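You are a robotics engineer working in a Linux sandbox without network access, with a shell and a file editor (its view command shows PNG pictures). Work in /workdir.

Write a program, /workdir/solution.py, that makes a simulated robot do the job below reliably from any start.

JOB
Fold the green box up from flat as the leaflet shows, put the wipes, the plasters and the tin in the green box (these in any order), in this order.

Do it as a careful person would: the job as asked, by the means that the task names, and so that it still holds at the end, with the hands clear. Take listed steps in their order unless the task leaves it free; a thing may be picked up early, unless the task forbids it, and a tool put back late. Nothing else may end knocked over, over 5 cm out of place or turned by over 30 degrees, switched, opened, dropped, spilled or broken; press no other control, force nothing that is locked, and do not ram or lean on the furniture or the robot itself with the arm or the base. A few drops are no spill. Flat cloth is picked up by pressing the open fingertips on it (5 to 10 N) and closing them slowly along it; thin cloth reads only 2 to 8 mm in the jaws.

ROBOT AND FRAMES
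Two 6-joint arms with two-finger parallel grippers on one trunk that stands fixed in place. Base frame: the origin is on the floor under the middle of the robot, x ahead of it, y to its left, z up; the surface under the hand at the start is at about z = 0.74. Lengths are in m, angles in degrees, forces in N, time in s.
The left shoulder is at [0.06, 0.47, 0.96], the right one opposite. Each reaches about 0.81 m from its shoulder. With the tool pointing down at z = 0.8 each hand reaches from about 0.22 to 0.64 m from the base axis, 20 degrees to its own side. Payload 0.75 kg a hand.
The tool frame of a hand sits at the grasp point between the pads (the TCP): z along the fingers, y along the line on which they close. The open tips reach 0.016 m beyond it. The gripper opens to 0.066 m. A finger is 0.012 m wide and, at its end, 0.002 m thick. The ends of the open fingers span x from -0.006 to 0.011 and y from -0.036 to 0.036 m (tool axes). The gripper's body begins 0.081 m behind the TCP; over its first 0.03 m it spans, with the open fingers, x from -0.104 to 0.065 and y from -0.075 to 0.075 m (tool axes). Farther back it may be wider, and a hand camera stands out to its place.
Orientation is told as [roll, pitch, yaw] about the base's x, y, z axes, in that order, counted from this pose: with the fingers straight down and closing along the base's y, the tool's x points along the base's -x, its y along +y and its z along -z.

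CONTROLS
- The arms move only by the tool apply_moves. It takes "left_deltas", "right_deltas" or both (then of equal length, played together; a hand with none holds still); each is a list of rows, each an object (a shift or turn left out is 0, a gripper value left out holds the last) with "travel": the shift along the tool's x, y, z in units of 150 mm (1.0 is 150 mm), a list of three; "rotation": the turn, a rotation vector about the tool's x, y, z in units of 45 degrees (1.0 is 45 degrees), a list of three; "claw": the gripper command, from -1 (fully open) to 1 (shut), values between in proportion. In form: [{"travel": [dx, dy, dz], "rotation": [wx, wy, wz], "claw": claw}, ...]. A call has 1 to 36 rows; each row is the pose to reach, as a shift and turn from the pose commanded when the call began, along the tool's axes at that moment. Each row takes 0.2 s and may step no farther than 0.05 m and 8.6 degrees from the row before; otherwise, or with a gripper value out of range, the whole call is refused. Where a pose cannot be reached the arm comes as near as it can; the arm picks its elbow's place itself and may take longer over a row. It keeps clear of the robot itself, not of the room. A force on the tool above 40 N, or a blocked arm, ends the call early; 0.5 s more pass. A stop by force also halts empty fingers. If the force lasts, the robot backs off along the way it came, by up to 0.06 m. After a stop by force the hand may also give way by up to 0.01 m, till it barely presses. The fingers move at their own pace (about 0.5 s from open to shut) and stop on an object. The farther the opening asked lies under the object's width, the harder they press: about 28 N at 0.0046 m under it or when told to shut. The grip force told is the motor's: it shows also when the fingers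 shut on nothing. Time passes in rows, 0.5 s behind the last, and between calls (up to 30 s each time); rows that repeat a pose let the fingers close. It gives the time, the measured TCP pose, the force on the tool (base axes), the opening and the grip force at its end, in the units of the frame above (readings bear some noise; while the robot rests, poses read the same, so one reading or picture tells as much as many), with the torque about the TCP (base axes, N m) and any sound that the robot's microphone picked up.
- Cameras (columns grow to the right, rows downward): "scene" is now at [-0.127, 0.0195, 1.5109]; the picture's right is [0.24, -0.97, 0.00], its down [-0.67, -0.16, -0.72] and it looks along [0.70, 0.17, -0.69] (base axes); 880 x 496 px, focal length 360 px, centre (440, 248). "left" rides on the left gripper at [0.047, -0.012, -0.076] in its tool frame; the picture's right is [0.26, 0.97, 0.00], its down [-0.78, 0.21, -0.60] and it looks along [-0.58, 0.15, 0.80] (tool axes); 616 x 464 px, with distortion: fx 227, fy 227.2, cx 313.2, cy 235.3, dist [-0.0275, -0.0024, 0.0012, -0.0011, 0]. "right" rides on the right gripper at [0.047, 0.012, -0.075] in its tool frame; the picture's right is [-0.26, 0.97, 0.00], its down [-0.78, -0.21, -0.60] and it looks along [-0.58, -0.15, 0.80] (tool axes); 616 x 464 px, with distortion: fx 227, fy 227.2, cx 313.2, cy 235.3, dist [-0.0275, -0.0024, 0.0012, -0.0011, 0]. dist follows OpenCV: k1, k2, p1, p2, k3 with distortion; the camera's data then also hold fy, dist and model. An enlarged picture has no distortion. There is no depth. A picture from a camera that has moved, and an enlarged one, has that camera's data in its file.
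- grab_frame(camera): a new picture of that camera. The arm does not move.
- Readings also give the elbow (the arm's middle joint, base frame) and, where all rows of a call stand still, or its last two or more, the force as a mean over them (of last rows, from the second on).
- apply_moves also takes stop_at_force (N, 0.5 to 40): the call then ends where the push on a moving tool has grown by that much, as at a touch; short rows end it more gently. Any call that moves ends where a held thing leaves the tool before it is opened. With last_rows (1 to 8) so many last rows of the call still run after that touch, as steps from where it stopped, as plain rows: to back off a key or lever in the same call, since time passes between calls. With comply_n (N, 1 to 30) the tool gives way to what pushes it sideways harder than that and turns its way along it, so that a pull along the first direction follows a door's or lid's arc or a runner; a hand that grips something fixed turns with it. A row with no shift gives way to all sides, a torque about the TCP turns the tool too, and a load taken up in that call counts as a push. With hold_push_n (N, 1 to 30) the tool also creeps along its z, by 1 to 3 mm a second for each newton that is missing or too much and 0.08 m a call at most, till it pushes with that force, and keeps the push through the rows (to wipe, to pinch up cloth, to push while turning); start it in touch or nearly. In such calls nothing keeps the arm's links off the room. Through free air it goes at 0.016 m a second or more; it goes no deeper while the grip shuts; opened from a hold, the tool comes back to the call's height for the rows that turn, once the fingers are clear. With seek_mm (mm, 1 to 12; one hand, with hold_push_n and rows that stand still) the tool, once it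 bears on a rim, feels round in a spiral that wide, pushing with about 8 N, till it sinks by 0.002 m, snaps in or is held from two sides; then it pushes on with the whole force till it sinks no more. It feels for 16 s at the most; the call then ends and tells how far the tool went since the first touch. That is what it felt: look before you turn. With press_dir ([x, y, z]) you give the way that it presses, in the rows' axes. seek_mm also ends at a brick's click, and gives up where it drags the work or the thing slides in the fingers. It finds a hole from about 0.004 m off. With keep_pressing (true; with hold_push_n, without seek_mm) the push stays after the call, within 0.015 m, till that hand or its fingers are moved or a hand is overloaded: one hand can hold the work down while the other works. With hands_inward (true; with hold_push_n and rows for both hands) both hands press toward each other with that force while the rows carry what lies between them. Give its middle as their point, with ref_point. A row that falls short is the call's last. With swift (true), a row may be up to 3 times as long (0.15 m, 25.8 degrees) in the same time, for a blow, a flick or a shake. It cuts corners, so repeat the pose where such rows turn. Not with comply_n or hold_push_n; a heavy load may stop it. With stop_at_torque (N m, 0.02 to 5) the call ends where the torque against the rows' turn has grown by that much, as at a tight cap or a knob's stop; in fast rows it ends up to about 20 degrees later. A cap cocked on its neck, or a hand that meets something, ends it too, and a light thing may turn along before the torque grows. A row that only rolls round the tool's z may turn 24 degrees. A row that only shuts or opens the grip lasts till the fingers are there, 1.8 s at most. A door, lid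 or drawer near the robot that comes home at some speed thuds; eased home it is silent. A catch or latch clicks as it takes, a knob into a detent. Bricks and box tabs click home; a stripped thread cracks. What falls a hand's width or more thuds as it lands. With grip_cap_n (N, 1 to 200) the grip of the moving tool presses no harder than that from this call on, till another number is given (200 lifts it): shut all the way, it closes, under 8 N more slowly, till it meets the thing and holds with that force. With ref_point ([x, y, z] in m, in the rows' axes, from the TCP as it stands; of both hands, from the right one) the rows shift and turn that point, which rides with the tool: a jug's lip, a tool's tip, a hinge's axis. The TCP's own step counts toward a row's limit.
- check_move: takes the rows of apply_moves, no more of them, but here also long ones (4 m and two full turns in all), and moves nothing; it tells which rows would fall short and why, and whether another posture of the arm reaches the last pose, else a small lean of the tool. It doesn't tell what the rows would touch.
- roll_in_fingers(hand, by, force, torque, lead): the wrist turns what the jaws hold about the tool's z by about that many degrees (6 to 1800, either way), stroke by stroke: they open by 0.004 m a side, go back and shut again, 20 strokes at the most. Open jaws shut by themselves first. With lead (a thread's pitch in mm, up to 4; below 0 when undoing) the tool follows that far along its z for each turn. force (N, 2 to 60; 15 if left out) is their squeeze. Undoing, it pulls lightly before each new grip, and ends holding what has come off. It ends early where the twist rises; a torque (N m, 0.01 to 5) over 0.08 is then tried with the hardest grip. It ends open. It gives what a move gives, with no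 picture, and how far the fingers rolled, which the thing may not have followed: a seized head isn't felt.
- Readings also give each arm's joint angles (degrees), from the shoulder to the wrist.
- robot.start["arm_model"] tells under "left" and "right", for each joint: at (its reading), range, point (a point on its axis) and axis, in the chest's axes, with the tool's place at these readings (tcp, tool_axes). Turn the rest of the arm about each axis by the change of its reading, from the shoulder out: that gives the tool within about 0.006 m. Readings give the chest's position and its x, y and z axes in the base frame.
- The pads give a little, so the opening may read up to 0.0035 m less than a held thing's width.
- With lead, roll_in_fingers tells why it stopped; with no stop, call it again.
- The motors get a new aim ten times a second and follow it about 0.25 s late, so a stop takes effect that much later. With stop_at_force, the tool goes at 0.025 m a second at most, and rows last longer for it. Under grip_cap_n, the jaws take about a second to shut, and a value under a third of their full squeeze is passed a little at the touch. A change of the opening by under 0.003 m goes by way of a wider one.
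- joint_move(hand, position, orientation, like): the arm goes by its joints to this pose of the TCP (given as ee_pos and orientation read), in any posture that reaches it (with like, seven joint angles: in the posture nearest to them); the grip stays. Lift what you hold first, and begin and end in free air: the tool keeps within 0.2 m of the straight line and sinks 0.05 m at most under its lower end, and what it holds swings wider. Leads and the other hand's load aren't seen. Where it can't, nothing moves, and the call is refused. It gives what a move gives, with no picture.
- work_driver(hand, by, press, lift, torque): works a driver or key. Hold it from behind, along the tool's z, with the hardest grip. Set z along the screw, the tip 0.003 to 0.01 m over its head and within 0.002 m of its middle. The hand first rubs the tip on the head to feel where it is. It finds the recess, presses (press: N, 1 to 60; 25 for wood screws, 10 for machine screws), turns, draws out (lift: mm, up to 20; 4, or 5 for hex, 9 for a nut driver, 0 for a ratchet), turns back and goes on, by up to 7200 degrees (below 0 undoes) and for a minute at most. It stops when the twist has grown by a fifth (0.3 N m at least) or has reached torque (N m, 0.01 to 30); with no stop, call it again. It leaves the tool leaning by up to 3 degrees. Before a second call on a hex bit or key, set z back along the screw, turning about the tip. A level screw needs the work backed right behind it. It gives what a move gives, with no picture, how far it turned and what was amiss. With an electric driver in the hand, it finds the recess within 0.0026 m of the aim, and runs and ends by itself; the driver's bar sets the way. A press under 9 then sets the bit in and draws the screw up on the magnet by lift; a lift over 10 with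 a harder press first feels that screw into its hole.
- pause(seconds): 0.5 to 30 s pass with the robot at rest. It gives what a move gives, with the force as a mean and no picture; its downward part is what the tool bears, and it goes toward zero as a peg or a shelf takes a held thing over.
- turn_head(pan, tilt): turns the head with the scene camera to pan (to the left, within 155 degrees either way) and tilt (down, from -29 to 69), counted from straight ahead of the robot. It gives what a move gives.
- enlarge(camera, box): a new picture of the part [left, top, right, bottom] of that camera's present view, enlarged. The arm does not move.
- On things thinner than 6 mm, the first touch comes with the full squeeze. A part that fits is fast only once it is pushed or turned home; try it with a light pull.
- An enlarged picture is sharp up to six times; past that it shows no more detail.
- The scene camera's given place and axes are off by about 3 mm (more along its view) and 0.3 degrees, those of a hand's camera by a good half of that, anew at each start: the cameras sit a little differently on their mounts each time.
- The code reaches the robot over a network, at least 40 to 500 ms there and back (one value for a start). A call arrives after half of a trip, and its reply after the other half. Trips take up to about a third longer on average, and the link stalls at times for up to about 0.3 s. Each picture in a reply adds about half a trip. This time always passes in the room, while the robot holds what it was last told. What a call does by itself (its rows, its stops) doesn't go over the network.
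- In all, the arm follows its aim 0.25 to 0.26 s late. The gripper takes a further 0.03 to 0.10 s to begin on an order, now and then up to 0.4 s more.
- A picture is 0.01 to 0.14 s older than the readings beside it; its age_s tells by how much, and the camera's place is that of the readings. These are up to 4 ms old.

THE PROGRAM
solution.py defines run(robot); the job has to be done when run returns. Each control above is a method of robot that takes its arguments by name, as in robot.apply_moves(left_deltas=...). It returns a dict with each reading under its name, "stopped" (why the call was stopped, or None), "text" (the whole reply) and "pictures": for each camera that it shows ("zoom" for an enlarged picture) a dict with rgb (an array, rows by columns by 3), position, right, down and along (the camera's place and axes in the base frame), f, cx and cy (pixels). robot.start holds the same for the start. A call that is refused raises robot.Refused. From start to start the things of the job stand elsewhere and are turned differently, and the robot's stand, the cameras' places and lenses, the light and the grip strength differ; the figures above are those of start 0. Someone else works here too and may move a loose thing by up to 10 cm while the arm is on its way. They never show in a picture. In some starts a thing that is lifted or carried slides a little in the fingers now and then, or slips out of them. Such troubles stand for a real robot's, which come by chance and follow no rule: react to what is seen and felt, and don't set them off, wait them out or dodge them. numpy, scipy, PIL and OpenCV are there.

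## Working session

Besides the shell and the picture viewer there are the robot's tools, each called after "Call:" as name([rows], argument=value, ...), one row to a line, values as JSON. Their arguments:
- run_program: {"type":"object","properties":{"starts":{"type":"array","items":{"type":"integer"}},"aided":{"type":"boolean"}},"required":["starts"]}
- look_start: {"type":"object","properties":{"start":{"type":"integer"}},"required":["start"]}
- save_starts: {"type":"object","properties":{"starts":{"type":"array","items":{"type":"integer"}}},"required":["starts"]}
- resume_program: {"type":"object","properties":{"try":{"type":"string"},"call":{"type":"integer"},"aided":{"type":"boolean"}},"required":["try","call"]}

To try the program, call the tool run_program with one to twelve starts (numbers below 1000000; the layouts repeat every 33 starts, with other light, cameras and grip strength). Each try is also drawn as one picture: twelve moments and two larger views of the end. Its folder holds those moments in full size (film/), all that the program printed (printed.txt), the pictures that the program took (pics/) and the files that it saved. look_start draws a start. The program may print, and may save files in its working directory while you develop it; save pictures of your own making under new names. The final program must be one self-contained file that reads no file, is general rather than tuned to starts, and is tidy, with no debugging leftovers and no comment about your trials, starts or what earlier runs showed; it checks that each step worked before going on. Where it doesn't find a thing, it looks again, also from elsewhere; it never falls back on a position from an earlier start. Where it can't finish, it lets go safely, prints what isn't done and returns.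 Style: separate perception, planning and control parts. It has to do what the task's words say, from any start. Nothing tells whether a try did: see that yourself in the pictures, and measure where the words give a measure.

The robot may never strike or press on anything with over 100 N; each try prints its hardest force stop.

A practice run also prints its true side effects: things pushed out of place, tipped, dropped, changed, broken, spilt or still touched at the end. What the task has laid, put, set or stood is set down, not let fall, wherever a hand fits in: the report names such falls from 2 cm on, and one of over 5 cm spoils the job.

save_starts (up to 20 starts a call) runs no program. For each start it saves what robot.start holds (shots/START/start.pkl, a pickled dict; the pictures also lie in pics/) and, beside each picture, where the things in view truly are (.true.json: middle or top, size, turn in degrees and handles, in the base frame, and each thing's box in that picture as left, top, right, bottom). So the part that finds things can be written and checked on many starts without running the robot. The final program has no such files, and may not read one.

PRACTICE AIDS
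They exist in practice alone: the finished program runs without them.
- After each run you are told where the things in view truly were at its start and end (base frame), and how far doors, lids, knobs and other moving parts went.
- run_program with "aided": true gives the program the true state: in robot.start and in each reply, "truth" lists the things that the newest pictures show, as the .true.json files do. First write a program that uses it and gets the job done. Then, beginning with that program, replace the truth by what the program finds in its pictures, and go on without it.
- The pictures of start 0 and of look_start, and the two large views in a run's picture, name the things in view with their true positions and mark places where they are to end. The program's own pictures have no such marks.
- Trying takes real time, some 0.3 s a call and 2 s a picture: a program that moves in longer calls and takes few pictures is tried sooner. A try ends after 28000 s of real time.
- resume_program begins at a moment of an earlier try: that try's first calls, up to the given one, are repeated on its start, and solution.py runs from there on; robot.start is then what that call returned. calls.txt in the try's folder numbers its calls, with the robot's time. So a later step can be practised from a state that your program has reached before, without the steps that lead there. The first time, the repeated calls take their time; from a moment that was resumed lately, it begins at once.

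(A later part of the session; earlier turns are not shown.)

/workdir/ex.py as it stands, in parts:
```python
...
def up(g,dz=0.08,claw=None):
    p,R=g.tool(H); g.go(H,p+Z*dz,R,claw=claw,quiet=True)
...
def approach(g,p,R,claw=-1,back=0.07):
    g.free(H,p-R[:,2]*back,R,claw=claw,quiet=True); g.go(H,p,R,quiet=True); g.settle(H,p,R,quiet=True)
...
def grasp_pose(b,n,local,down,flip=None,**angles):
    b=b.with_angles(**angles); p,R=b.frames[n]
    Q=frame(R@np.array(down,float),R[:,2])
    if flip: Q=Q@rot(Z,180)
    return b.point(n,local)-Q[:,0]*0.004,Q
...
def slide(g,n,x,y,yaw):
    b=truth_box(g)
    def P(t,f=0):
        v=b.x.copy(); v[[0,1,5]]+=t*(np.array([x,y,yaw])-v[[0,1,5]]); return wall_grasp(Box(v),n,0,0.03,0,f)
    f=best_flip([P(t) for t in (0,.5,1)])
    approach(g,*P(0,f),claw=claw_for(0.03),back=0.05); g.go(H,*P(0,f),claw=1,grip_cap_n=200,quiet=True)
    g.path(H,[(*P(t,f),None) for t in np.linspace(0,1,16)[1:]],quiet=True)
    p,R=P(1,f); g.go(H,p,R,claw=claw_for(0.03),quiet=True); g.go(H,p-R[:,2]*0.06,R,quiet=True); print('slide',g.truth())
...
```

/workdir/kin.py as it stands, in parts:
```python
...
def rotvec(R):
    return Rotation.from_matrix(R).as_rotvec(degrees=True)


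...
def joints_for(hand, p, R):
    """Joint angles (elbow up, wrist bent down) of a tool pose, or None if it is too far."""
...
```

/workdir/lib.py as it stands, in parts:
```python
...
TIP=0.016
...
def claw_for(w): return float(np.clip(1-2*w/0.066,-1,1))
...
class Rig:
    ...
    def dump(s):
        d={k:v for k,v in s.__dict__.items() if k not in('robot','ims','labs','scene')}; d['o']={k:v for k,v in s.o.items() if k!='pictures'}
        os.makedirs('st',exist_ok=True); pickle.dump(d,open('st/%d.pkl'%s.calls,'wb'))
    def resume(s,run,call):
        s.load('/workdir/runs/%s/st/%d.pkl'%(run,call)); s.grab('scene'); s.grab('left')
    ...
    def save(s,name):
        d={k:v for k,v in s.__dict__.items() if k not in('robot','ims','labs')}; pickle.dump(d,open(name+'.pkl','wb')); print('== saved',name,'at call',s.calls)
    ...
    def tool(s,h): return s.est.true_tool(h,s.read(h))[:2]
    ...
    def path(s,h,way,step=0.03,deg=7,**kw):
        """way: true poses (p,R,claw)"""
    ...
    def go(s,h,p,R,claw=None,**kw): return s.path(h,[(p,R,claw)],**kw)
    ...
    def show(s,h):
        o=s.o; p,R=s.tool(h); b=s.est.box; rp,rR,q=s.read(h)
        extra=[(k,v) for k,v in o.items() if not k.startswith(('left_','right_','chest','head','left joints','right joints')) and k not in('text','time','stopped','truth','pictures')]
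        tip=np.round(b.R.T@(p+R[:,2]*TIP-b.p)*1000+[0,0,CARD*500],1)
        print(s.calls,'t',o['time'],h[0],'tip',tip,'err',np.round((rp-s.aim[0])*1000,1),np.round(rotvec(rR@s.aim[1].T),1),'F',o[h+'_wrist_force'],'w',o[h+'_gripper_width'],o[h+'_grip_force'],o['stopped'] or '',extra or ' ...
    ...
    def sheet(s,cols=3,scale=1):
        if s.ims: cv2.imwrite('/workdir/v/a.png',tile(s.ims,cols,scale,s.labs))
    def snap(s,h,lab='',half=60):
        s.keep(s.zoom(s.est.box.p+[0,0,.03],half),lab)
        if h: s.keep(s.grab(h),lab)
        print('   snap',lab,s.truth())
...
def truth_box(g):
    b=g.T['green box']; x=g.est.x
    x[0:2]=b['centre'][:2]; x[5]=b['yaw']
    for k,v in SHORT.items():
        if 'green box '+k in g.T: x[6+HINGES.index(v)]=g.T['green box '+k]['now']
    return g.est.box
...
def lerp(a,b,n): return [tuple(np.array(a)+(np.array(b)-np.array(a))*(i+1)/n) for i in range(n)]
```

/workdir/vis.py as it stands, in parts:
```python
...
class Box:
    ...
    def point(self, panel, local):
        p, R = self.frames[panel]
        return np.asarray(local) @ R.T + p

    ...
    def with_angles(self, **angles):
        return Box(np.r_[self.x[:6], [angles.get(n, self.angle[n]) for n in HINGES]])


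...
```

Call:
resume_program(try="018_start9", call=248, aided=true)

```text
start 9: the program ran to its end; ended at 448 s after 35 calls; force stops 0; side effects: none; picture: runs/020_start9/film.png
truly, at the start (base frame, m): green box middle [0.352, 0.179, 0.741], turned -60.0 degrees; wipes middle [0.447, -0.154, 0.762], turned -46.0 degrees; green box inside top [0.356, 0.181, 0.743], turned -60.0 degrees; plasters middle [0.501, -0.095, 0.759], turned -42.0 degrees; tin middle [0.555, -0.036, 0.761], turned -42.0 degrees; green box front wall middle [0.273, 0.134, 0.741], turned to 0.0 degrees (shut 90.0, open 0.0); green box right front ear middle [0.335, 0.028, 0.741], turned to 0.0 degrees (shut 90.0, open 0.0); green box left outer wall middle [0.289, 0.289, 0.741], turned to 0.0 degrees (shut 90.0, open 0.0); green box left front ear middle [0.214, 0.24, 0.741], turned to 0.0 degrees (shut 90.0, open 0.0); green box right inner wall middle [0.447, 0.012, 0.741], turned to 0.0 degrees (shut 90.0, open 0.0); green box back wall middle [0.431, 0.224, 0.741], turned to 0.0 degrees (shut 90.0, open 0.0); small bamboo board middle [0.504, -0.091, 0.743], turned -42.0 degrees; green box left wall top middle [0.273, 0.317, 0.741], turned to 0.0 degrees (shut 90.0, open 0.0); green box right wall top middle [0.431, 0.04, 0.741], turned to 0.0 degrees (shut 90.0, open 0.0); green box right outer wall middle [0.415, 0.068, 0.741], turned to 0.0 degrees (shut 90.0, open 0.0); green box left back ear middle [0.369, 0.329, 0.741], turned to 0.0 degrees (shut 90.0, open 0.0)
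truly, at the end (base frame, m): green box middle [0.395, 0.256, 0.742], turned -126.0 degrees; wipes middle [0.447, -0.154, 0.762], turned -46.0 degrees; green box inside top [0.398, 0.253, 0.743], turned -126.0 degrees; plasters middle [0.501, -0.095, 0.759], turned -42.0 degrees; tin middle [0.555, -0.036, 0.761], turned -42.0 degrees; green box right inner wall middle [0.323, 0.158, 0.817], turned to 42.3 degrees (shut 90.0, open 0.0); green box front wall middle [0.34, 0.297, 0.77], turned to 75.3 degrees (shut 90.0, open 0.0); green box back wall middle [0.45, 0.215, 0.77], turned to 75.2 degrees (shut 90.0, open 0.0); green box right back ear middle [0.369, 0.148, 0.775], turned to 75.7 degrees (shut 90.0, open 0.0); green box right front ear middle [0.3, 0.199, 0.775], turned to 75.3 degrees (shut 90.0, open 0.0); green box right wall top middle [0.314, 0.146, 0.79], turned to 29.2 degrees (shut 90.0, open 0.0); green box right outer wall middle [0.326, 0.162, 0.764], turned to 50.5 degrees (shut 90.0, open 0.0); green box left front ear middle [0.42, 0.362, 0.775], turned to 77.1 degrees (shut 90.0, open 0.0); green box left back ear middle [0.49, 0.313, 0.775], turned to 74.1 degrees (shut 90.0, open 0.0); green box left outer wall middle [0.471, 0.358, 0.742], turned to -0.0 degrees (shut 90.0, open 0.0); green box left wall top middle [0.49, 0.384, 0.742], turned to 0.1 degrees (shut 90.0, open 0.0)
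truly, parts that move: green box front wall turns from 90 (shut) to 0 (open) degrees: 0 at the start, 0 to 75.9 on the way, 75.3 at the end; green box right front ear turns from 90 (shut) to 0 (open) degrees: 0 at the start, 0 to 95.9 on the way, 75.3 at the end; green box left outer wall turns from 90 (shut) to 0 (open) degrees: 0 at the start, -0.6 to 2.1 on the way, -0 at the end; green box left front ear turns from 90 (shut) to 0 (open) degrees: 0 at the start, 0 to 77.4 on the way, 77.1 at the end; green box right inner wall turns from 90 (shut) to 0 (open) degrees: 0 at the start, 0 to 82.1 on the way, 42.3 at the end; green box back wall turns from 90 (shut) to 0 (open) degrees: 0 at the start, 0 to 78.8 on the way, 75.2 at the end; green box left wall top turns from 90 (shut) to 0 (open) degrees: 0 at the start, 0 to 0.1 on the way, 0.1 at the end; green box right wall top turns from 90 (shut) to 0 (open) degrees: 0 at the start, -0.2 to 59.2 on the way, 29.2 at the end
, 0.264, 0.742] -124.0 t0 F=74.9 B=74.2 LF=77.4 RF=83.6 LB=74.4 RB=83.4 Ro=71.9 Rt=8.1 Ri=8.3
268 t 432.9 l tip [ 76.7   4.1 104.1] err [-2.2 -3.1  9.5] [-1.  -0.2  0.1] F [-3.5, 1.3, 0.2] w 0.0029 8.8   | [0.392, 0.262, 0.745] -125.0 t2 F=74.9 B=74.2 LF=77.4 RF=93.3 LB=74.4 RB=93.4 Lo=2.1 Ro=91.2 Rt=20.8 Ri=20.6
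   snap roll | [0.392, 0.262, 0.745] -125.0 t2 F=74.9 B=74.2 LF=77.4 RF=93.2 LB=74.4 RB=93.4 Lo=2.1 Ro=91.2 Rt=20.8 Ri=20.6
271 t 435.7 l tip [59.   6.1 89.6] err [-2.4 -6.9 13.1] [-1.9  0.3  0.3] F [-4.2, 1.0, 5.8] w 0.003 10.0   | [0.401, 0.271, 0.741] -124.0 t0 F=74.9 B=74.2 LF=77.4 RF=95.9 LB=74.3 RB=95.9 Ro=91.8 Rt=31.2 Ri=22.3
272 t 437.7 l tip [54.3  7.7 71.8] err [ 0.5 -5.4 15.4] [-2.2 -0.1  0.2] F [-1.0, 1.6, 6.6] w 0.007 10.6   | [0.402, 0.271, 0.741] -125.0 t0 F=75 B=74.2 LF=77.3 RF=91 LB=74.3 RB=91.6 Ro=86.6 Rt=58.1 Ri=21.3
   snap roll | [0.402, 0.271, 0.741] -125.0 t0 F=75 B=74.2 LF=77.3 RF=90.8 LB=74.3 RB=91.3 Ro=86.3 Rt=59.2 Ri=20.9
275 t 440.5 l tip [55.   9.6 53.7] err [ 5.1 -1.5 16.2] [-2.3 -0.2  1. ] F [0.4, 1.3, 7.2] w 0.0099 11.8   | [0.403, 0.268, 0.741] -125.0 t0 F=75 B=74.5 LF=77.3 RF=88.1 LB=74.3 RB=88.1 Ro=85.5 Rt=52.5 Ri=51.1
276 t 442.5 l tip [66.4 11.3 38.6] err [ 7.6 -0.7 15.4] [-2.3 -0.4  1. ] F [1.5, 1.3, 5.9] w 0.0103 9.7   | [0.401, 0.259, 0.741] -126.0 t0 F=75.1 B=74.9 LF=77.2 RF=88.8 LB=74.2 RB=88.8 Ro=87.7 Rt=41.1 Ri=81.4
   snap roll | [0.401, 0.259, 0.741] -126.0 t0 F=75.2 B=75 LF=77.2 RF=88.8 LB=74.2 RB=88.8 Ro=87.7 Rt=40.8 Ri=82.1
== saved down at call 278
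279 t 444.7 l tip [65.3  7.5 41.3] err [  6.6   3.5 -53.1] [-1.5  0.1  0.4] F [-1.2, 0.3, 0.7] w 0.0001 13.4 stopped in row 4 (left hand): the held thing left the tool; the commanded pose is now the measured one [('stopped in row 4 (left hand)', 'the held thing left the tool; the commanded pose is now the measured one')] | [0.395, 0.256, 0.742] -126.0 t0 F=75.3 B=75.2 LF=77.1 RF=76.9 LB=74.1 RB=77.5 Ro=51 Rt=29.2 Ri=42.4
280 t 446.1 l tip [ 78.9  11.2 103.2] err [ 4.2 -6.   7. ] [-2.3 -0.7  0.3] F [2.4, -1.3, -1.8] w 0.04 0.0   | [0.395, 0.256, 0.742] -126.0 t0 F=75.3 B=75.2 LF=77.1 RF=75.3 LB=74.1 RB=75.7 Ro=50.5 Rt=29.2 Ri=42.3
281 t 447.3 l tip [ 47.4   6.  135.3] err [-2.  -6.3  3.5] [-2.   0.4  0.4] F [0.3, -0.4, -2.3] w 0.04 0.1   | [0.395, 0.256, 0.742] -126.0 t0 F=75.3 B=75.2 LF=77.1 RF=75.3 LB=74.1 RB=75.7 Ro=50.5 Rt=29.2 Ri=42.3
   snap rest | [0.395, 0.256, 0.742] -126.0 t0 F=75.3 B=75.2 LF=77.1 RF=75.3 LB=74.1 RB=75.7 Ro=50.5 Rt=29.2 Ri=42.3
```

View /workdir/v/a.png

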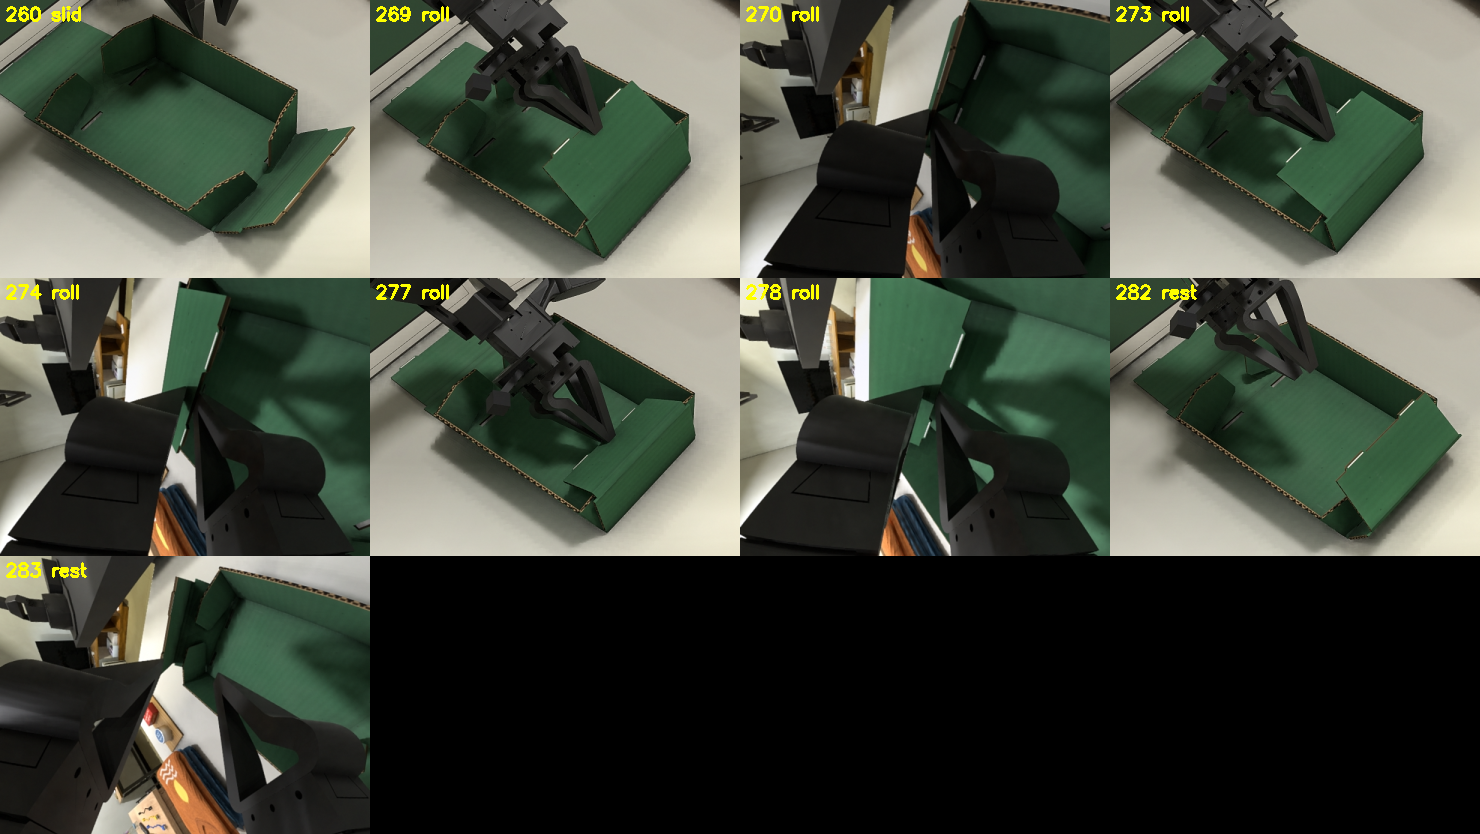

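```bash
cd /workdir
cat >> ex.py <<'E'
def track(g,way,tol=0.002,n=2,quiet=True,**kw):
    g.path(H,way,quiet=True,**kw); p,R,c=way[-1]
    for i in range(n):
        tp,tR=g.tool(H); e=p-tp; w=rotvec(R@tR.T)
        if np.linalg.norm(e)<tol and np.linalg.norm(w)<1: break
        b=g.bias[H][0]+0.8*e; g.bias[H]=(b*min(1,0.02/np.linalg.norm(b)),g.bias[H][1]+0.8*w); g.go(H,p,R,claw=c,quiet=True)
    if not quiet: g.show(H)
def tuck(g,m,lean=48,r=0.042,cap=10):
    b=truth_box(g); sx=-1 if m=='L' else 1; n=m+'i'; a0=sum(b.angle[m+k] for k in 'oti')
    u=b.R[:,0]*sx; axis=np.cross(u,Z)
    def shape(psi):
        a=[b.angle[m+k] for k in 'oti']; o=min(90,a[0]+(psi-a0)*0.55); t=(psi-o)/2
        return b.with_angles(**{m+'o':o,m+'t':t,m+'i':t})
    def tip(a,dz=0): return shape(a).point(n,[sx*(0.1632+r),0,dz])
    def P(a,f=0):
        R=grasp_pose(shape(min(a,90+lean)),n,[0,0,0],[-sx,0,0],f)[1]
        return tip(a)-R[:,2]*TIP-R[:,0]*0.004,R
    def hold(pt,R,w):
        return pt-side*R[:,1]*w/2-R[:,2]*TIP-R[:,0]*0.004,R
    opts=[]
    for f in (0,1):
        for s in (1,-1):
            Rv=rot(axis,-lean)@P(180,f)[1]
            qs=np.array([joints_for(H,*P(a,f)) for a in (a0,90,180)]+[joints_for(H,tip(180)+Z*0.016,rot(Z,s*x)@Rv) for x in range(0,181,30)])
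            opts.append((np.abs(qs[:,5]).max()+(500 if np.abs(np.diff(qs[:,5])).max()>180 else 0),f,s))
    _,f,s=min(opts); print(opts)
    approach(g,*P(a0,f),claw=claw_for(0.03),back=0.04)
    g.go(H,*P(a0,f),claw=1,grip_cap_n=cap); last=a0
    for a in (90,90+lean,160,180):
        track(g,[(*P(x,f),None) for x in np.linspace(last,a,6)[1:]],quiet=False); last=a
    R=P(180,f)[1]; side=np.sign(R[:,1]@u); pt=tip(180,-CARD/2); Rv=rot(axis,-lean)@R
    track(g,[(*hold(pt,rot(axis,x)@Rv,w),claw_for(w)) for x,w in lerp((lean,0.008),(lean-15,0.03),3)+lerp((lean-15,0.03),(-12,0.04),6)],quiet=False)
    g.snap(H,'held'); g.save('held')
    Rt=rot(axis,-12)@Rv
    for k in (0,1):
        track(g,[(*hold(pt,rot(Z,s*x)@Rt,0.04),None) for x in np.linspace(90*k,90*k+90,13)[1:]],quiet=False)
    Rf=rot(Z,180)@Rv
    track(g,[(*hold(pt,rot(axis,x)@Rf,w),claw_for(w)) for x,w in lerp((12,0.04),(12,0.066),3)+lerp((12,0.066),(-15,0.066),4)],quiet=False)
    g.snap(H,'spun'); g.save('spun')
    last=180
    for a in (200,220,240,255):
        way=[]
        for x in np.linspace(last,a,5)[1:]:
            pt=tip(x,-CARD/2); roll=np.interp(x,[180,240],[-15,0]); w=min(0.066,((b.point('base',[sx*0.0983,0,0])-pt)@u+0.004)/np.cos(np.radians(roll)))
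            way.append((*hold(pt,rot(axis,roll)@Rf,w),claw_for(w)))
        track(g,way,quiet=False,n=1,grip_cap_n=200); last=a
        if a in (220,255): g.snap(H,'down')
    g.save('squeeze')
    p,R=hold(pt,Rf,w); g.go(H,p+u*0.006,R,claw=1); g.snap(H,'shut')
    for dz in (0.004,0.008,0.012): g.go(H,p+u*0.006-Z*dz,R)
    g.snap(H,'pushed')
    g.go(H,p+u*0.006,R,claw=claw_for(0.03)); up(g); g.snap(H,'end')
E
cat > solution.py <<'E'
import os,sys
sys.path.insert(0,"/workdir")
from ex import *
def run(robot):
    g=Rig(robot); g.resume('020_start9',260)
    try:
        tuck(g,'R')
    finally: g.dump(); g.sheet(4,0.6)
E
```

```text
(no output)
```

Call:
resume_program(try="020_start9", call=260, aided=true)

```text
start 9: the program crashed; ended at 462 s after 26 calls; force stops 0; side effects: gift right inner is still touched; picture: runs/021_start9/film.png
truly, at the start (base frame, m): green box middle [0.352, 0.179, 0.741], turned -60.0 degrees; wipes middle [0.447, -0.154, 0.762], turned -46.0 degrees; green box inside top [0.356, 0.181, 0.743], turned -60.0 degrees; plasters middle [0.501, -0.095, 0.759], turned -42.0 degrees; tin middle [0.555, -0.036, 0.761], turned -42.0 degrees; green box front wall middle [0.273, 0.134, 0.741], turned to 0.0 degrees (shut 90.0, open 0.0); green box right front ear middle [0.335, 0.028, 0.741], turned to 0.0 degrees (shut 90.0, open 0.0); green box left outer wall middle [0.289, 0.289, 0.741], turned to 0.0 degrees (shut 90.0, open 0.0); green box left front ear middle [0.214, 0.24, 0.741], turned to 0.0 degrees (shut 90.0, open 0.0); green box right inner wall middle [0.447, 0.012, 0.741], turned to 0.0 degrees (shut 90.0, open 0.0); green box back wall middle [0.431, 0.224, 0.741], turned to 0.0 degrees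 (shut 90.0, open 0.0); small bamboo board middle [0.504, -0.091, 0.743], turned -42.0 degrees; green box left wall top middle [0.273, 0.317, 0.741], turned to 0.0 degrees (shut 90.0, open 0.0); green box right wall top middle [0.431, 0.04, 0.741], turned to 0.0 degrees (shut 90.0, open 0.0); green box right outer wall middle [0.415, 0.068, 0.741], turned to 0.0 degrees (shut 90.0, open 0.0); green box left back ear middle [0.369, 0.329, 0.741], turned to 0.0 degrees (shut 90.0, open 0.0)
truly, at the end (base frame, m): green box middle [0.402, 0.275, 0.741], turned -125.0 degrees; wipes middle [0.447, -0.154, 0.762], turned -46.0 degrees; green box inside top [0.405, 0.273, 0.743], turned -125.0 degrees; plasters middle [0.501, -0.095, 0.759], turned -42.0 degrees; tin middle [0.555, -0.036, 0.761], turned -42.0 degrees; green box right inner wall middle [0.362, 0.218, 0.807], turned to 34.0 degrees (shut 90.0, open 0.0); green box right wall top middle [0.344, 0.193, 0.802], turned to 54.1 degrees (shut 90.0, open 0.0); green box right outer wall middle [0.344, 0.193, 0.771], turned to 85.4 degrees (shut 90.0, open 0.0); green box right front ear middle [0.313, 0.221, 0.775], turned to 88.1 degrees (shut 90.0, open 0.0); green box right back ear middle [0.381, 0.173, 0.775], turned to 88.1 degrees (shut 90.0, open 0.0); green box front wall middle [0.345, 0.315, 0.77], turned to 75.9 degrees (shut 90.0, open 0.0); green box back wall middle [0.458, 0.236, 0.77], turned to 75.9 degrees (shut 90.0, open 0.0); green box left front ear middle [0.425, 0.382, 0.775], turned to 77.3 degrees (shut 90.0, open 0.0); green box left back ear middle [0.495, 0.335, 0.775], turned to 74.3 degrees (shut 90.0, open 0.0); green box left outer wall middle [0.475, 0.38, 0.742], turned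 to 0.2 degrees (shut 90.0, open 0.0); green box left wall top middle [0.493, 0.407, 0.742], turned to 0.1 degrees (shut 90.0, open 0.0)
truly, parts that move: green box front wall turns from 90 (shut) to 0 (open) degrees: 0 at the start, 0 to 75.9 on the way, 75.9 at the end; green box right front ear turns from 90 (shut) to 0 (open) degrees: 0 at the start, 0 to 100.3 on the way, 88.1 at the end; green box left outer wall turns from 90 (shut) to 0 (open) degrees: 0 at the start, -0.6 to 1.3 on the way, 0.2 at the end; green box left front ear turns from 90 (shut) to 0 (open) degrees: 0 at the start, 0 to 77.4 on the way, 77.3 at the end; green box right inner wall turns from 90 (shut) to 0 (open) degrees: 0 at the start, -0.1 to 39.7 on the way, 34 at the end; green box back wall turns from 90 (shut) to 0 (open) degrees: 0 at the start, 0 to 78.8 on the way, 75.9 at the end; green box left wall top turns from 90 (shut) to 0 (open) degrees: 0 at the start, 0 to 0.1 on the way, 0.1 at the end; green box right wall top turns from 90 (shut) to 0 (open) degrees: 0 at the start, -0.3 to 58.7 on the way, 54.1 at the end

274 t 436.4 l tip [65.   4.3 94.8] err [-0.1 -0.7  0.9] [-0.4  0.2 -0. ] F [-2.7, 0.9, 2.5] w 0.0023 11.0   | [0.4, 0.275, 0.742] -125.0 t0 F=74.9 B=74.2 LF=77.4 RF=93.5 LB=74.4 RB=93.6 Ro=91.2 Rt=22.2 Ri=23
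276 t 440.2 l tip [53.8  4.7 80. ] err [1.2 0.5 0.5] [-0.3  0.3  0. ] F [-3.2, 1.5, 7.2] w 0.0052 11.9   | [0.401, 0.274, 0.741] -125.0 t0 F=74.9 B=74.2 LF=77.4 RF=96.3 LB=74.4 RB=96.6 Ro=91.4 Rt=41.1 Ri=23.1
277 t 442.0 l tip [50.4  4.8 65.3] err [1.3 0.5 1. ] [-0.3  0.1 -0.1] F [-3.3, 1.9, 8.4] w 0.0093 10.9   | [0.401, 0.274, 0.741] -125.0 t0 F=75.1 B=74.4 LF=77.4 RF=95.4 LB=74.4 RB=95.7 Ro=88.7 Rt=58.7 Ri=25.3
280 t 448.2 l tip [31.4  2.5 66.5] err [-0.9  1.1 -3.3] [ 0.3  0.4 -0.2] F [1.2, -1.0, 0.7] w 0.0405 0.0   | [0.399, 0.274, 0.741] -125.0 t0 F=75.9 B=75.9 LF=77.3 RF=93.7 LB=74.3 RB=93.7 Ro=88.6 Rt=56.4 Ri=38.1
   snap held | [0.399, 0.274, 0.741] -125.0 t0 F=75.9 B=75.9 LF=77.3 RF=92.7 LB=74.3 RB=92.8 Ro=88.1 Rt=56.6 Ri=38.1
== saved held at call 282
285 t 456.6 l tip [55.9 20.1 70.8] err [ 0.2 -0.6  1. ] [-0.3  0.  -0.1] F [2.5, -2.7, 0.0] w 0.0405 0.0   | [0.4, 0.275, 0.741] -125.0 t0 F=75.9 B=75.9 LF=77.3 RF=89 LB=74.3 RB=89 Ro=86.2 Rt=56.3 Ri=35.7
286 t 461.6 l tip [69.3 -1.4 74.9] err [2.2 0.5 5.2] [ 0.2 -0.2 16.1] F [-2.1, 1.5, 1.3] w 0.0406 0.1  [('left hand out of reach, approached as far as the arm can', 'row 21 (row 21: joint 6 at its end (1 is at the shoulder); short by 0.002 m and 4.0 degrees)')] | [0.402, 0.275, 0.741] -125.0 t0 F=75.9 B=75.9 LF=77.3 RF=88.1 LB=74.3 RB=88.1 Ro=85.4 Rt=54.1 Ri=34
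Traceback (most recent call last):
  File "solution.py", line 7, in run
    tuck(g,'R')
    ~~~~^^^^^^^
  File "/workdir/ex.py", line 174, in tuck
    track(g,[(*hold(pt,rot(Z,s*x)@Rt,0.04),None) for x in np.linspace(90*k,90*k+90,13)[1:]],quiet=False)
    ~~~~~^^^^^^^^^^^^^^^^^^^^^^^^^^^^^^^^^^^^^^^^^^^^^^^^^^^^^^^^^^^^^^^^^^^^^^^^^^^^^^^^^^^^^^^^^^^^^^^
  File "/workdir/ex.py", line 140, in track
    g.path(H,way,quiet=True,**kw); p,R,c=way[-1]
    ~~~~~~^^^^^^^^^^^^^^^^^^^^^^^
  File "/workdir/lib.py", line 56, in path
    return s.send(h,P,**kw)
           ~~~~~~^^^^^^^^^^
  File "/workdir/lib.py", line 44, in send
    assert not any('reach' in k for k in s.o)
           ^^^^^^^^^^^^^^^^^^^^^^^^^^^^^^^^^^
AssertionError
```

```bash
cd /workdir && head -c 900 runs/021_start9/printed.txt; cat > solution.py <<'E'
import os,sys
sys.path.insert(0,"/workdir")
from ex import *
def run(robot):
    g=Rig(robot); g.resume('018_start9',248)
    try:
        slide(g,'B',0.41,0.29,-105); g.snap(None,'slid'); g.save('slid')
        tuck(g,'R')
    finally: g.dump(); g.sheet(4,0.6)
E
```

```text
[(np.float64(676.6394958615745), 0, 1), (np.float64(176.6394958615744), 0, -1), (np.float64(676.6392438318167), 1, 1), (np.float64(676.6392438318167), 1, -1)]
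268 t 427.0 l tip [173.    3.9  77.1] err [0.5 0.9 0.3] [ 0.  -0.3  0.1] F [1.2, -2.1, -0.8] w 0.0018 31.0   | [0.399, 0.275, 0.742] -124.0 t0 F=75.9 B=74.6 LF=77.4 RF=74.2 LB=74.4 RB=75.3 Ro=45.5
271 t 431.7 l tip [121.7   2.4 105.3] err [-1.5  0.7  1.4] [-0.2  0.2 -0.1] F [0.0, 0.1, 0.3] w 0.0023 11.0   | [0.396, 0.271, 0.742] -125.0 t0 F=74.9 B=74.2 LF=77.4 RF=84.3 LB=74.4 RB=84.1 Ro=74 Rt=7.5 Ri=7.6
274 t 436.4 l tip [65.   4.3 94.8] err [-0.1 -0.7  0.9] [-0.4  0.2 -0. ] F [-2.7, 0.9, 2.5] w 0.0023 11.0   | [0.4, 0.275, 0.742] -125.0 t0 F=74.9 B=74.2 LF=77.4 RF=93.5 LB=74.4 RB=93.6 Ro=91.2 Rt=22.2 Ri=23
276 t 440.2 l tip [53.8  4.7 80. ] err [1.2 0.5 0.5] [-0.3  0.3  0. ] F [-3.2, 1.5, 7.2] w 0.0052 11.9   | [0.401, 0.274, 0.74
```

Call:
resume_program(try="018_start9", call=248, aided=true)

```text
start 9: the program ran to its end; ended at 487 s after 65 calls; force stops 0; side effects: none; picture: runs/022_start9/film.png
truly, at the start (base frame, m): green box middle [0.352, 0.179, 0.741], turned -60.0 degrees; wipes middle [0.447, -0.154, 0.762], turned -46.0 degrees; green box inside top [0.356, 0.181, 0.743], turned -60.0 degrees; plasters middle [0.501, -0.095, 0.759], turned -42.0 degrees; tin middle [0.555, -0.036, 0.761], turned -42.0 degrees; green box front wall middle [0.273, 0.134, 0.741], turned to 0.0 degrees (shut 90.0, open 0.0); green box right front ear middle [0.335, 0.028, 0.741], turned to 0.0 degrees (shut 90.0, open 0.0); green box left outer wall middle [0.289, 0.289, 0.741], turned to 0.0 degrees (shut 90.0, open 0.0); green box left front ear middle [0.214, 0.24, 0.741], turned to 0.0 degrees (shut 90.0, open 0.0); green box right inner wall middle [0.447, 0.012, 0.741], turned to 0.0 degrees (shut 90.0, open 0.0); green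 box back wall middle [0.431, 0.224, 0.741], turned to 0.0 degrees (shut 90.0, open 0.0); small bamboo board middle [0.504, -0.091, 0.743], turned -42.0 degrees; green box left wall top middle [0.273, 0.317, 0.741], turned to 0.0 degrees (shut 90.0, open 0.0); green box right wall top middle [0.431, 0.04, 0.741], turned to 0.0 degrees (shut 90.0, open 0.0); green box right outer wall middle [0.415, 0.068, 0.741], turned to 0.0 degrees (shut 90.0, open 0.0); green box left back ear middle [0.369, 0.329, 0.741], turned to 0.0 degrees (shut 90.0, open 0.0)
truly, at the end (base frame, m): green box middle [0.394, 0.323, 0.76], turned -98.0 degrees; wipes middle [0.447, -0.154, 0.762], turned -46.0 degrees; green box inside top [0.398, 0.322, 0.761], turned -98.0 degrees; plasters middle [0.501, -0.095, 0.759], turned -42.0 degrees; tin middle [0.555, -0.036, 0.761], turned -42.0 degrees; green box right inner wall middle [0.374, 0.183, 0.806], turned to 15.8 degrees (shut 90.0, open 0.0); green box right wall top middle [0.374, 0.178, 0.775], turned to 53.6 degrees (shut 90.0, open 0.0); green box right front ear middle [0.337, 0.223, 0.773], turned to 74.3 degrees (shut 90.0, open 0.0); green box right outer wall middle [0.377, 0.203, 0.757], turned to 41.7 degrees (shut 90.0, open 0.0); green box right back ear middle [0.426, 0.208, 0.775], turned to 68.7 degrees (shut 90.0, open 0.0); green box front wall middle [0.325, 0.327, 0.787], turned to 76.3 degrees (shut 90.0, open 0.0); green box back wall middle [0.464, 0.308, 0.786], turned to 69.1 degrees (shut 90.0, open 0.0); green box left front ear middle [0.365, 0.421, 0.811], turned to 77.0 degrees (shut 90.0, open 0.0); green box left back ear middle [0.453, 0.41, 0.813], turned to 74.0 degrees (shut 90.0, open 0.0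); green box left outer wall middle [0.411, 0.446, 0.769], turned to -27.9 degrees (shut 90.0, open 0.0); green box left wall top middle [0.416, 0.477, 0.759], turned to -0.0 degrees (shut 90.0, open 0.0)
truly, parts that move: green box front wall turns from 90 (shut) to 0 (open) degrees: 0 at the start, 0 to 79.1 on the way, 76.3 at the end; green box right front ear turns from 90 (shut) to 0 (open) degrees: 0 at the start, 0 to 97.6 on the way, 74.3 at the end; green box left outer wall turns from 90 (shut) to 0 (open) degrees: 0 at the start, -66.4 to 1.4 on the way, -27.9 at the end; green box left front ear turns from 90 (shut) to 0 (open) degrees: 0 at the start, 0 to 77.4 on the way, 77 at the end; green box right inner wall turns from 90 (shut) to 0 (open) degrees: 0 at the start, 0 to 41.2 on the way, 15.8 at the end; green box back wall turns from 90 (shut) to 0 (open) degrees: 0 at the start, 0 to 79.1 on the way, 69.1 at the end; green box left wall top turns from 90 (shut) to 0 (open) degrees: 0 at the start, -8.7 to 0.1 on the way, -0 at the end; green box right wall top turns from 90 (shut) to 0 (open) degrees: 0 at the start, 0 to 97.3 on the way, 53.6 at the end
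0.0522 5.1   | [0.401, 0.294, 0.744] -107.0 t2 F=78.2 B=78.2 LF=77.2 RF=72.2 LB=74.2 RB=72.2 Lo=-3 Lt=-1.2 Ro=39.2 Rt=97.3 Ri=12.6
293 t 469.2 l tip [72.2 -6.3 26.4] err [ 0.6  8.4 -8.2] [1.2 1.1 0.9] F [1.6, -2.9, 0.0] w 0.0439 0.6   | [0.409, 0.338, 0.784] -106.0 t26 F=79 B=79 LF=77.2 RF=71.5 LB=74.2 RB=71.5 Lo=-63.3 Lt=-7.8 Ro=36.7 Rt=59.2 Ri=22.7
   snap down | [0.409, 0.338, 0.784] -106.0 t26 F=79 B=79 LF=77.2 RF=71.5 LB=74.2 RB=71.5 Lo=-63.2 Lt=-7.7 Ro=36.7 Rt=59 Ri=22.7
297 t 473.1 l tip [80.7 -5.4 19.5] err [ 0.4  5.2 -6.1] [0.5 0.9 0.5] F [2.2, -2.1, -1.8] w 0.0324 0.0   | [0.381, 0.338, 0.759] -92.0 t10 F=76.9 B=69.1 LF=77 RF=73.5 LB=74 RB=66.6 Lo=-26.7 Ro=43.6 Rt=53.7 Ri=21.4
299 t 476.3 l tip [89.8 -6.3 19.9] err [-1.9  1.5 -0.2] [ 0.3  0.1 -0. ] F [-1.9, 2.2, 1.1] w 0.0244 3.7   | [0.389, 0.33, 0.758] -96.0 t10 F=76.9 B=69.1 LF=77 RF=73.5 LB=74 RB=66.6 Lo=-25.9 Ro=43.9 Rt=58.9 Ri=21.1
   snap down | [0.39, 0.33, 0.758] -96.0 t10 F=76.9 B=69.1 LF=77 RF=73.5 LB=74 RB=66.6 Lo=-25.9 Ro=43.9 Rt=58.9 Ri=21.1
== saved squeeze at call 301
302 t 478.6 l tip [93.2 -3.5 22.2] err [1.4 3.3 2.1] [-0.  -0.2  1.7] F [-3.2, 3.3, 9.3] w 0.0203 27.1   | [0.393, 0.325, 0.758] -97.0 t10 F=76.4 B=69.1 LF=77 RF=74.2 LB=74 RB=68.4 Lo=-25.8 Ro=46.5 Rt=61.8 Ri=13.9
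   snap shut | [0.393, 0.325, 0.758] -97.0 t10 F=76.3 B=69.1 LF=77 RF=74.3 LB=74 RB=68.7 Lo=-25.8 Ro=46.9 Rt=61.6 Ri=13.6
305 t 480.4 l tip [93.9 -3.1 22.6] err [1.6 2.5 6.5] [-0.1 -0.1  1.7] F [-4.4, 5.1, 11.6] w 0.0203 27.0   | [0.393, 0.324, 0.758] -97.0 t10 F=76.3 B=69.1 LF=77 RF=74.4 LB=74 RB=68.7 Lo=-25.9 Ro=47 Rt=61.6 Ri=13.6
306 t 481.3 l tip [94.5 -2.5 21.9] err [1.9 1.8 9.8] [-0.3 -0.3  1.8] F [-6.1, 6.3, 20.8] w 0.0203 26.9   | [0.394, 0.324, 0.758] -97.0 t10 F=76.3 B=69.1 LF=77 RF=74.4 LB=74 RB=68.7 Lo=-26.1 Ro=46.8 Rt=62.1 Ri=13.6
307 t 482.3 l tip [95.3 -1.3 21.7] err [ 2.7  0.8 13.7] [-0.5 -0.5  2.1] F [-9.3, 7.9, 25.8] w 0.0203 27.1   | [0.395, 0.323, 0.758] -97.0 t10 F=76.3 B=69.1 LF=77 RF=74.4 LB=74 RB=68.7 Lo=-26.3 Ro=46.4 Rt=63.1 Ri=13.2
   snap pushed | [0.395, 0.323, 0.758] -97.0 t10 F=76.3 B=69.1 LF=77 RF=74.4 LB=74 RB=68.7 Lo=-26.4 Ro=46.4 Rt=63.3 Ri=13.2
310 t 484.6 l tip [98.4 -6.  14.1] err [-2.3 -1.  -6. ] [ 0.1  0.2 -0.4] F [0.2, -1.6, -1.9] w 0.0306 0.3   | [0.394, 0.323, 0.76] -98.0 t11 F=76.3 B=69.1 LF=77 RF=74.3 LB=74 RB=68.7 Lo=-28 Ro=35.2 Rt=58.7 Ri=15.8
   snap end | [0.394, 0.323, 0.76] -98.0 t11 F=76.3 B=69.1 LF=77 RF=74.3 LB=74 RB=68.7 Lo=-27.9 Ro=41.7 Rt=53.6 Ri=15.8
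```

```bash
cd /workdir && cut -c1-330 runs/022_start9/printed.txt | sed 's/LF=[0-9.]* //; s/LB=[0-9.]* //' | head -22
```

```text
slide | [0.405, 0.282, 0.741] -106.0 t0 F=75.9 B=75.1 RF=74.2 RB=75 Ro=44.9 Rt=1.2 Ri=1.2
   snap slid | [0.405, 0.282, 0.741] -106.0 t0 F=75.9 B=75.1 RF=74.2 RB=75 Ro=44.9 Rt=1.2 Ri=1.2
== saved slid at call 260
[(np.float64(669.6662449893424), 0, 1), (np.float64(160.3339996874923), 0, -1), (np.float64(660.3339286731469), 1, 1), (np.float64(669.6658266446485), 1, -1)]
266 t 423.0 l tip [174.2   5.3  79.6] err [ 0.7 -1.8  1.5] [-0.4 -0.2 -0.2] F [0.2, -1.4, 0.7] w 0.0023 8.6   | [0.405, 0.282, 0.742] -106.0 t0 F=75.9 B=75.1 RF=74.2 RB=75 Ro=45.5 Rt=0.8 Ri=0.9
269 t 427.7 l tip [122.3   4.9 107.8] err [ 0.5 -1.4  3.8] [-0.7 -0.4 -0.2] F [0.9, -2.0, 1.4] w 0.0024 8.4   | [0.405, 0.276, 0.741] -107.0 t0 F=74.9 B=74.3 RF=84.1 RB=84 Lo=0.6 Ro=73.5 Rt=7.8 Ri=7.9
272 t 432.5 l tip [65.1  3.2 95.6] err [-0.9 -0.5  1.6] [-0.5  0.1 -0. ] F [-1.0, 0.3, 2.1] w 0.0026 8.6   | [0.405, 0.278, 0.741] -107.0 t0 F=74.9 B=74.3 RF=94.1 RB=94.2 Lo=0.8 Ro=91.3 Rt=25.6 Ri=20.4
274 t 436.3 l tip [54.7  3.6 79.7] err [-0.3  0.4  0.1] [-0.3  0.2  0.1] F [-1.3, 0.5, 6.6] w 0.0054 10.5   | [0.405, 0.278, 0.741] -107.0 t0 F=74.9 B=74.3 RF=96.1 RB=96.5 Lo=0.8 Ro=90.8 Rt=46.1 Ri=20.4
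275 t 438.1 l tip [50.1  3.5 64.3] err [-0.1  1.5 -0.1] [-0.2  0.2  0.2] F [-1.9, 0.7, 6.3] w 0.0087 10.2   | [0.404, 0.278, 0.741] -107.0 t0 F=75.3 B=74.7 RF=97.6 RB=98 Lo=0.6 Ro=89.9 Rt=58.4 Ri=26.7
278 t 444.3 l tip [30.6  3.6 67. ] err [-0.   1.2 -2.9] [ 0.5  0.2 -0.2] F [-2.1, 1.5, 0.8] w 0.0401 0.0   | [0.405, 0.277, 0.741] -107.0 t0 F=76.3 B=76.2 RF=91.8 RB=91.9 Ro=88 Rt=54.3 Ri=40.4
   snap held | [0.405, 0.277, 0.741] -107.0 t0 F=76.3 B=76.2 RF=91.1 RB=91.1 Ro=87.7 Rt=54.3 Ri=40.4
== saved held at call 280
282 t 451.7 l tip [56.4 20.7 69.2] err [ 0.8 -1.2 -0.6] [ 0.   0.  -0.4] F [2.9, -1.2, 0.7] w 0.0401 0.2   | [0.401, 0.277, 0.741] -108.0 t0 F=76.3 B=76.2 RF=87.5 RB=87.5 Ro=83.1 Rt=57 Ri=39.6
284 t 458.2 l tip [71.7 -5.3 70.4] err [-1.5 -0.3  0.6] [-0.1 -0.1 -0.3] F [-2.9, 1.8, 0.4] w 0.0402 0.1   | [0.399, 0.278, 0.741] -109.0 t0 F=76.3 B=76.2 RF=87.8 RB=87.8 Ro=84.1 Rt=55.9 Ri=38.6
287 t 462.3 l tip [92.5 -3.6 61.7] err [-2.4 -8.7  4.6] [-0.7 -0.4 -1. ] F [-5.0, -5.4, 17.1] w 0.0662 0.0   | [0.401, 0.283, 0.742] -109.0 t1 F=76 B=76 RF=74.9 RB=74.9 Lo=-1.4 Ro=48.6 Rt=86.2 Ri=19.7
   snap spun | [0.401, 0.283, 0.742] -109.0 t1 F=76 B=76 RF=74.9 RB=74.9 Lo=-1.4 Ro=48.5 Rt=86.7 Ri=19.2
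== saved spun at call 289
291 t 466.2 l tip [95.6 -1.9 50.8] err [ -3.4 -17.7   5. ] [-0.9 -0.8 -1.2] F [-1.8, -12.7, 16.3] w 0.0522 5.1   | [0.401, 0.294, 0.744] -107.0 t2 F=78.2 B=78.2 RF=72.2 RB=72.2 Lo=-3 Lt=-1.2 Ro=39.2 Rt=97.3 Ri=12.6
293 t 469.2 l tip [72.2 -6.3 26.4] err [ 0.6  8.4 -8.2] [1.2 1.1 0.9] F [1.6, -2.9, 0.0] w 0.0439 0.6   | [0.409, 0.338, 0.784] -106.0 t26 F=79 B=79 RF=71.5 RB=71.5 Lo=-63.3 Lt=-7.8 Ro=36.7 Rt=59.2 Ri=22.7
   snap down | [0.409, 0.338, 0.784] -106.0 t26 F=79 B=79 RF=71.5 RB=71.5 Lo=-63.2 Lt=-7.7 Ro=36.7 Rt=59 Ri=22.7
297 t 473.1 l tip [80.7 -5.4 19.5] err [ 0.4  5.2 -6.1] [0.5 0.9 0.5] F [2.2, -2.1, -1.8] w 0.0324 0.0   | [0.381, 0.338, 0.759] -92.0 t10 F=76.9 B=69.1 RF=73.5 RB=66.6 Lo=-26.7 Ro=43.6 Rt=53.7 Ri=21.4
299 t 476.3 l tip [89.8 -6.3 19.9] err [-1.9  1.5 -0.2] [ 0.3  0.1 -0. ] F [-1.9, 2.2, 1.1] w 0.0244 3.7   | [0.389, 0.33, 0.758] -96.0 t10 F=76.9 B=69.1 RF=73.5 RB=66.6 Lo=-25.9 Ro=43.9 Rt=58.9 Ri=21.1
```

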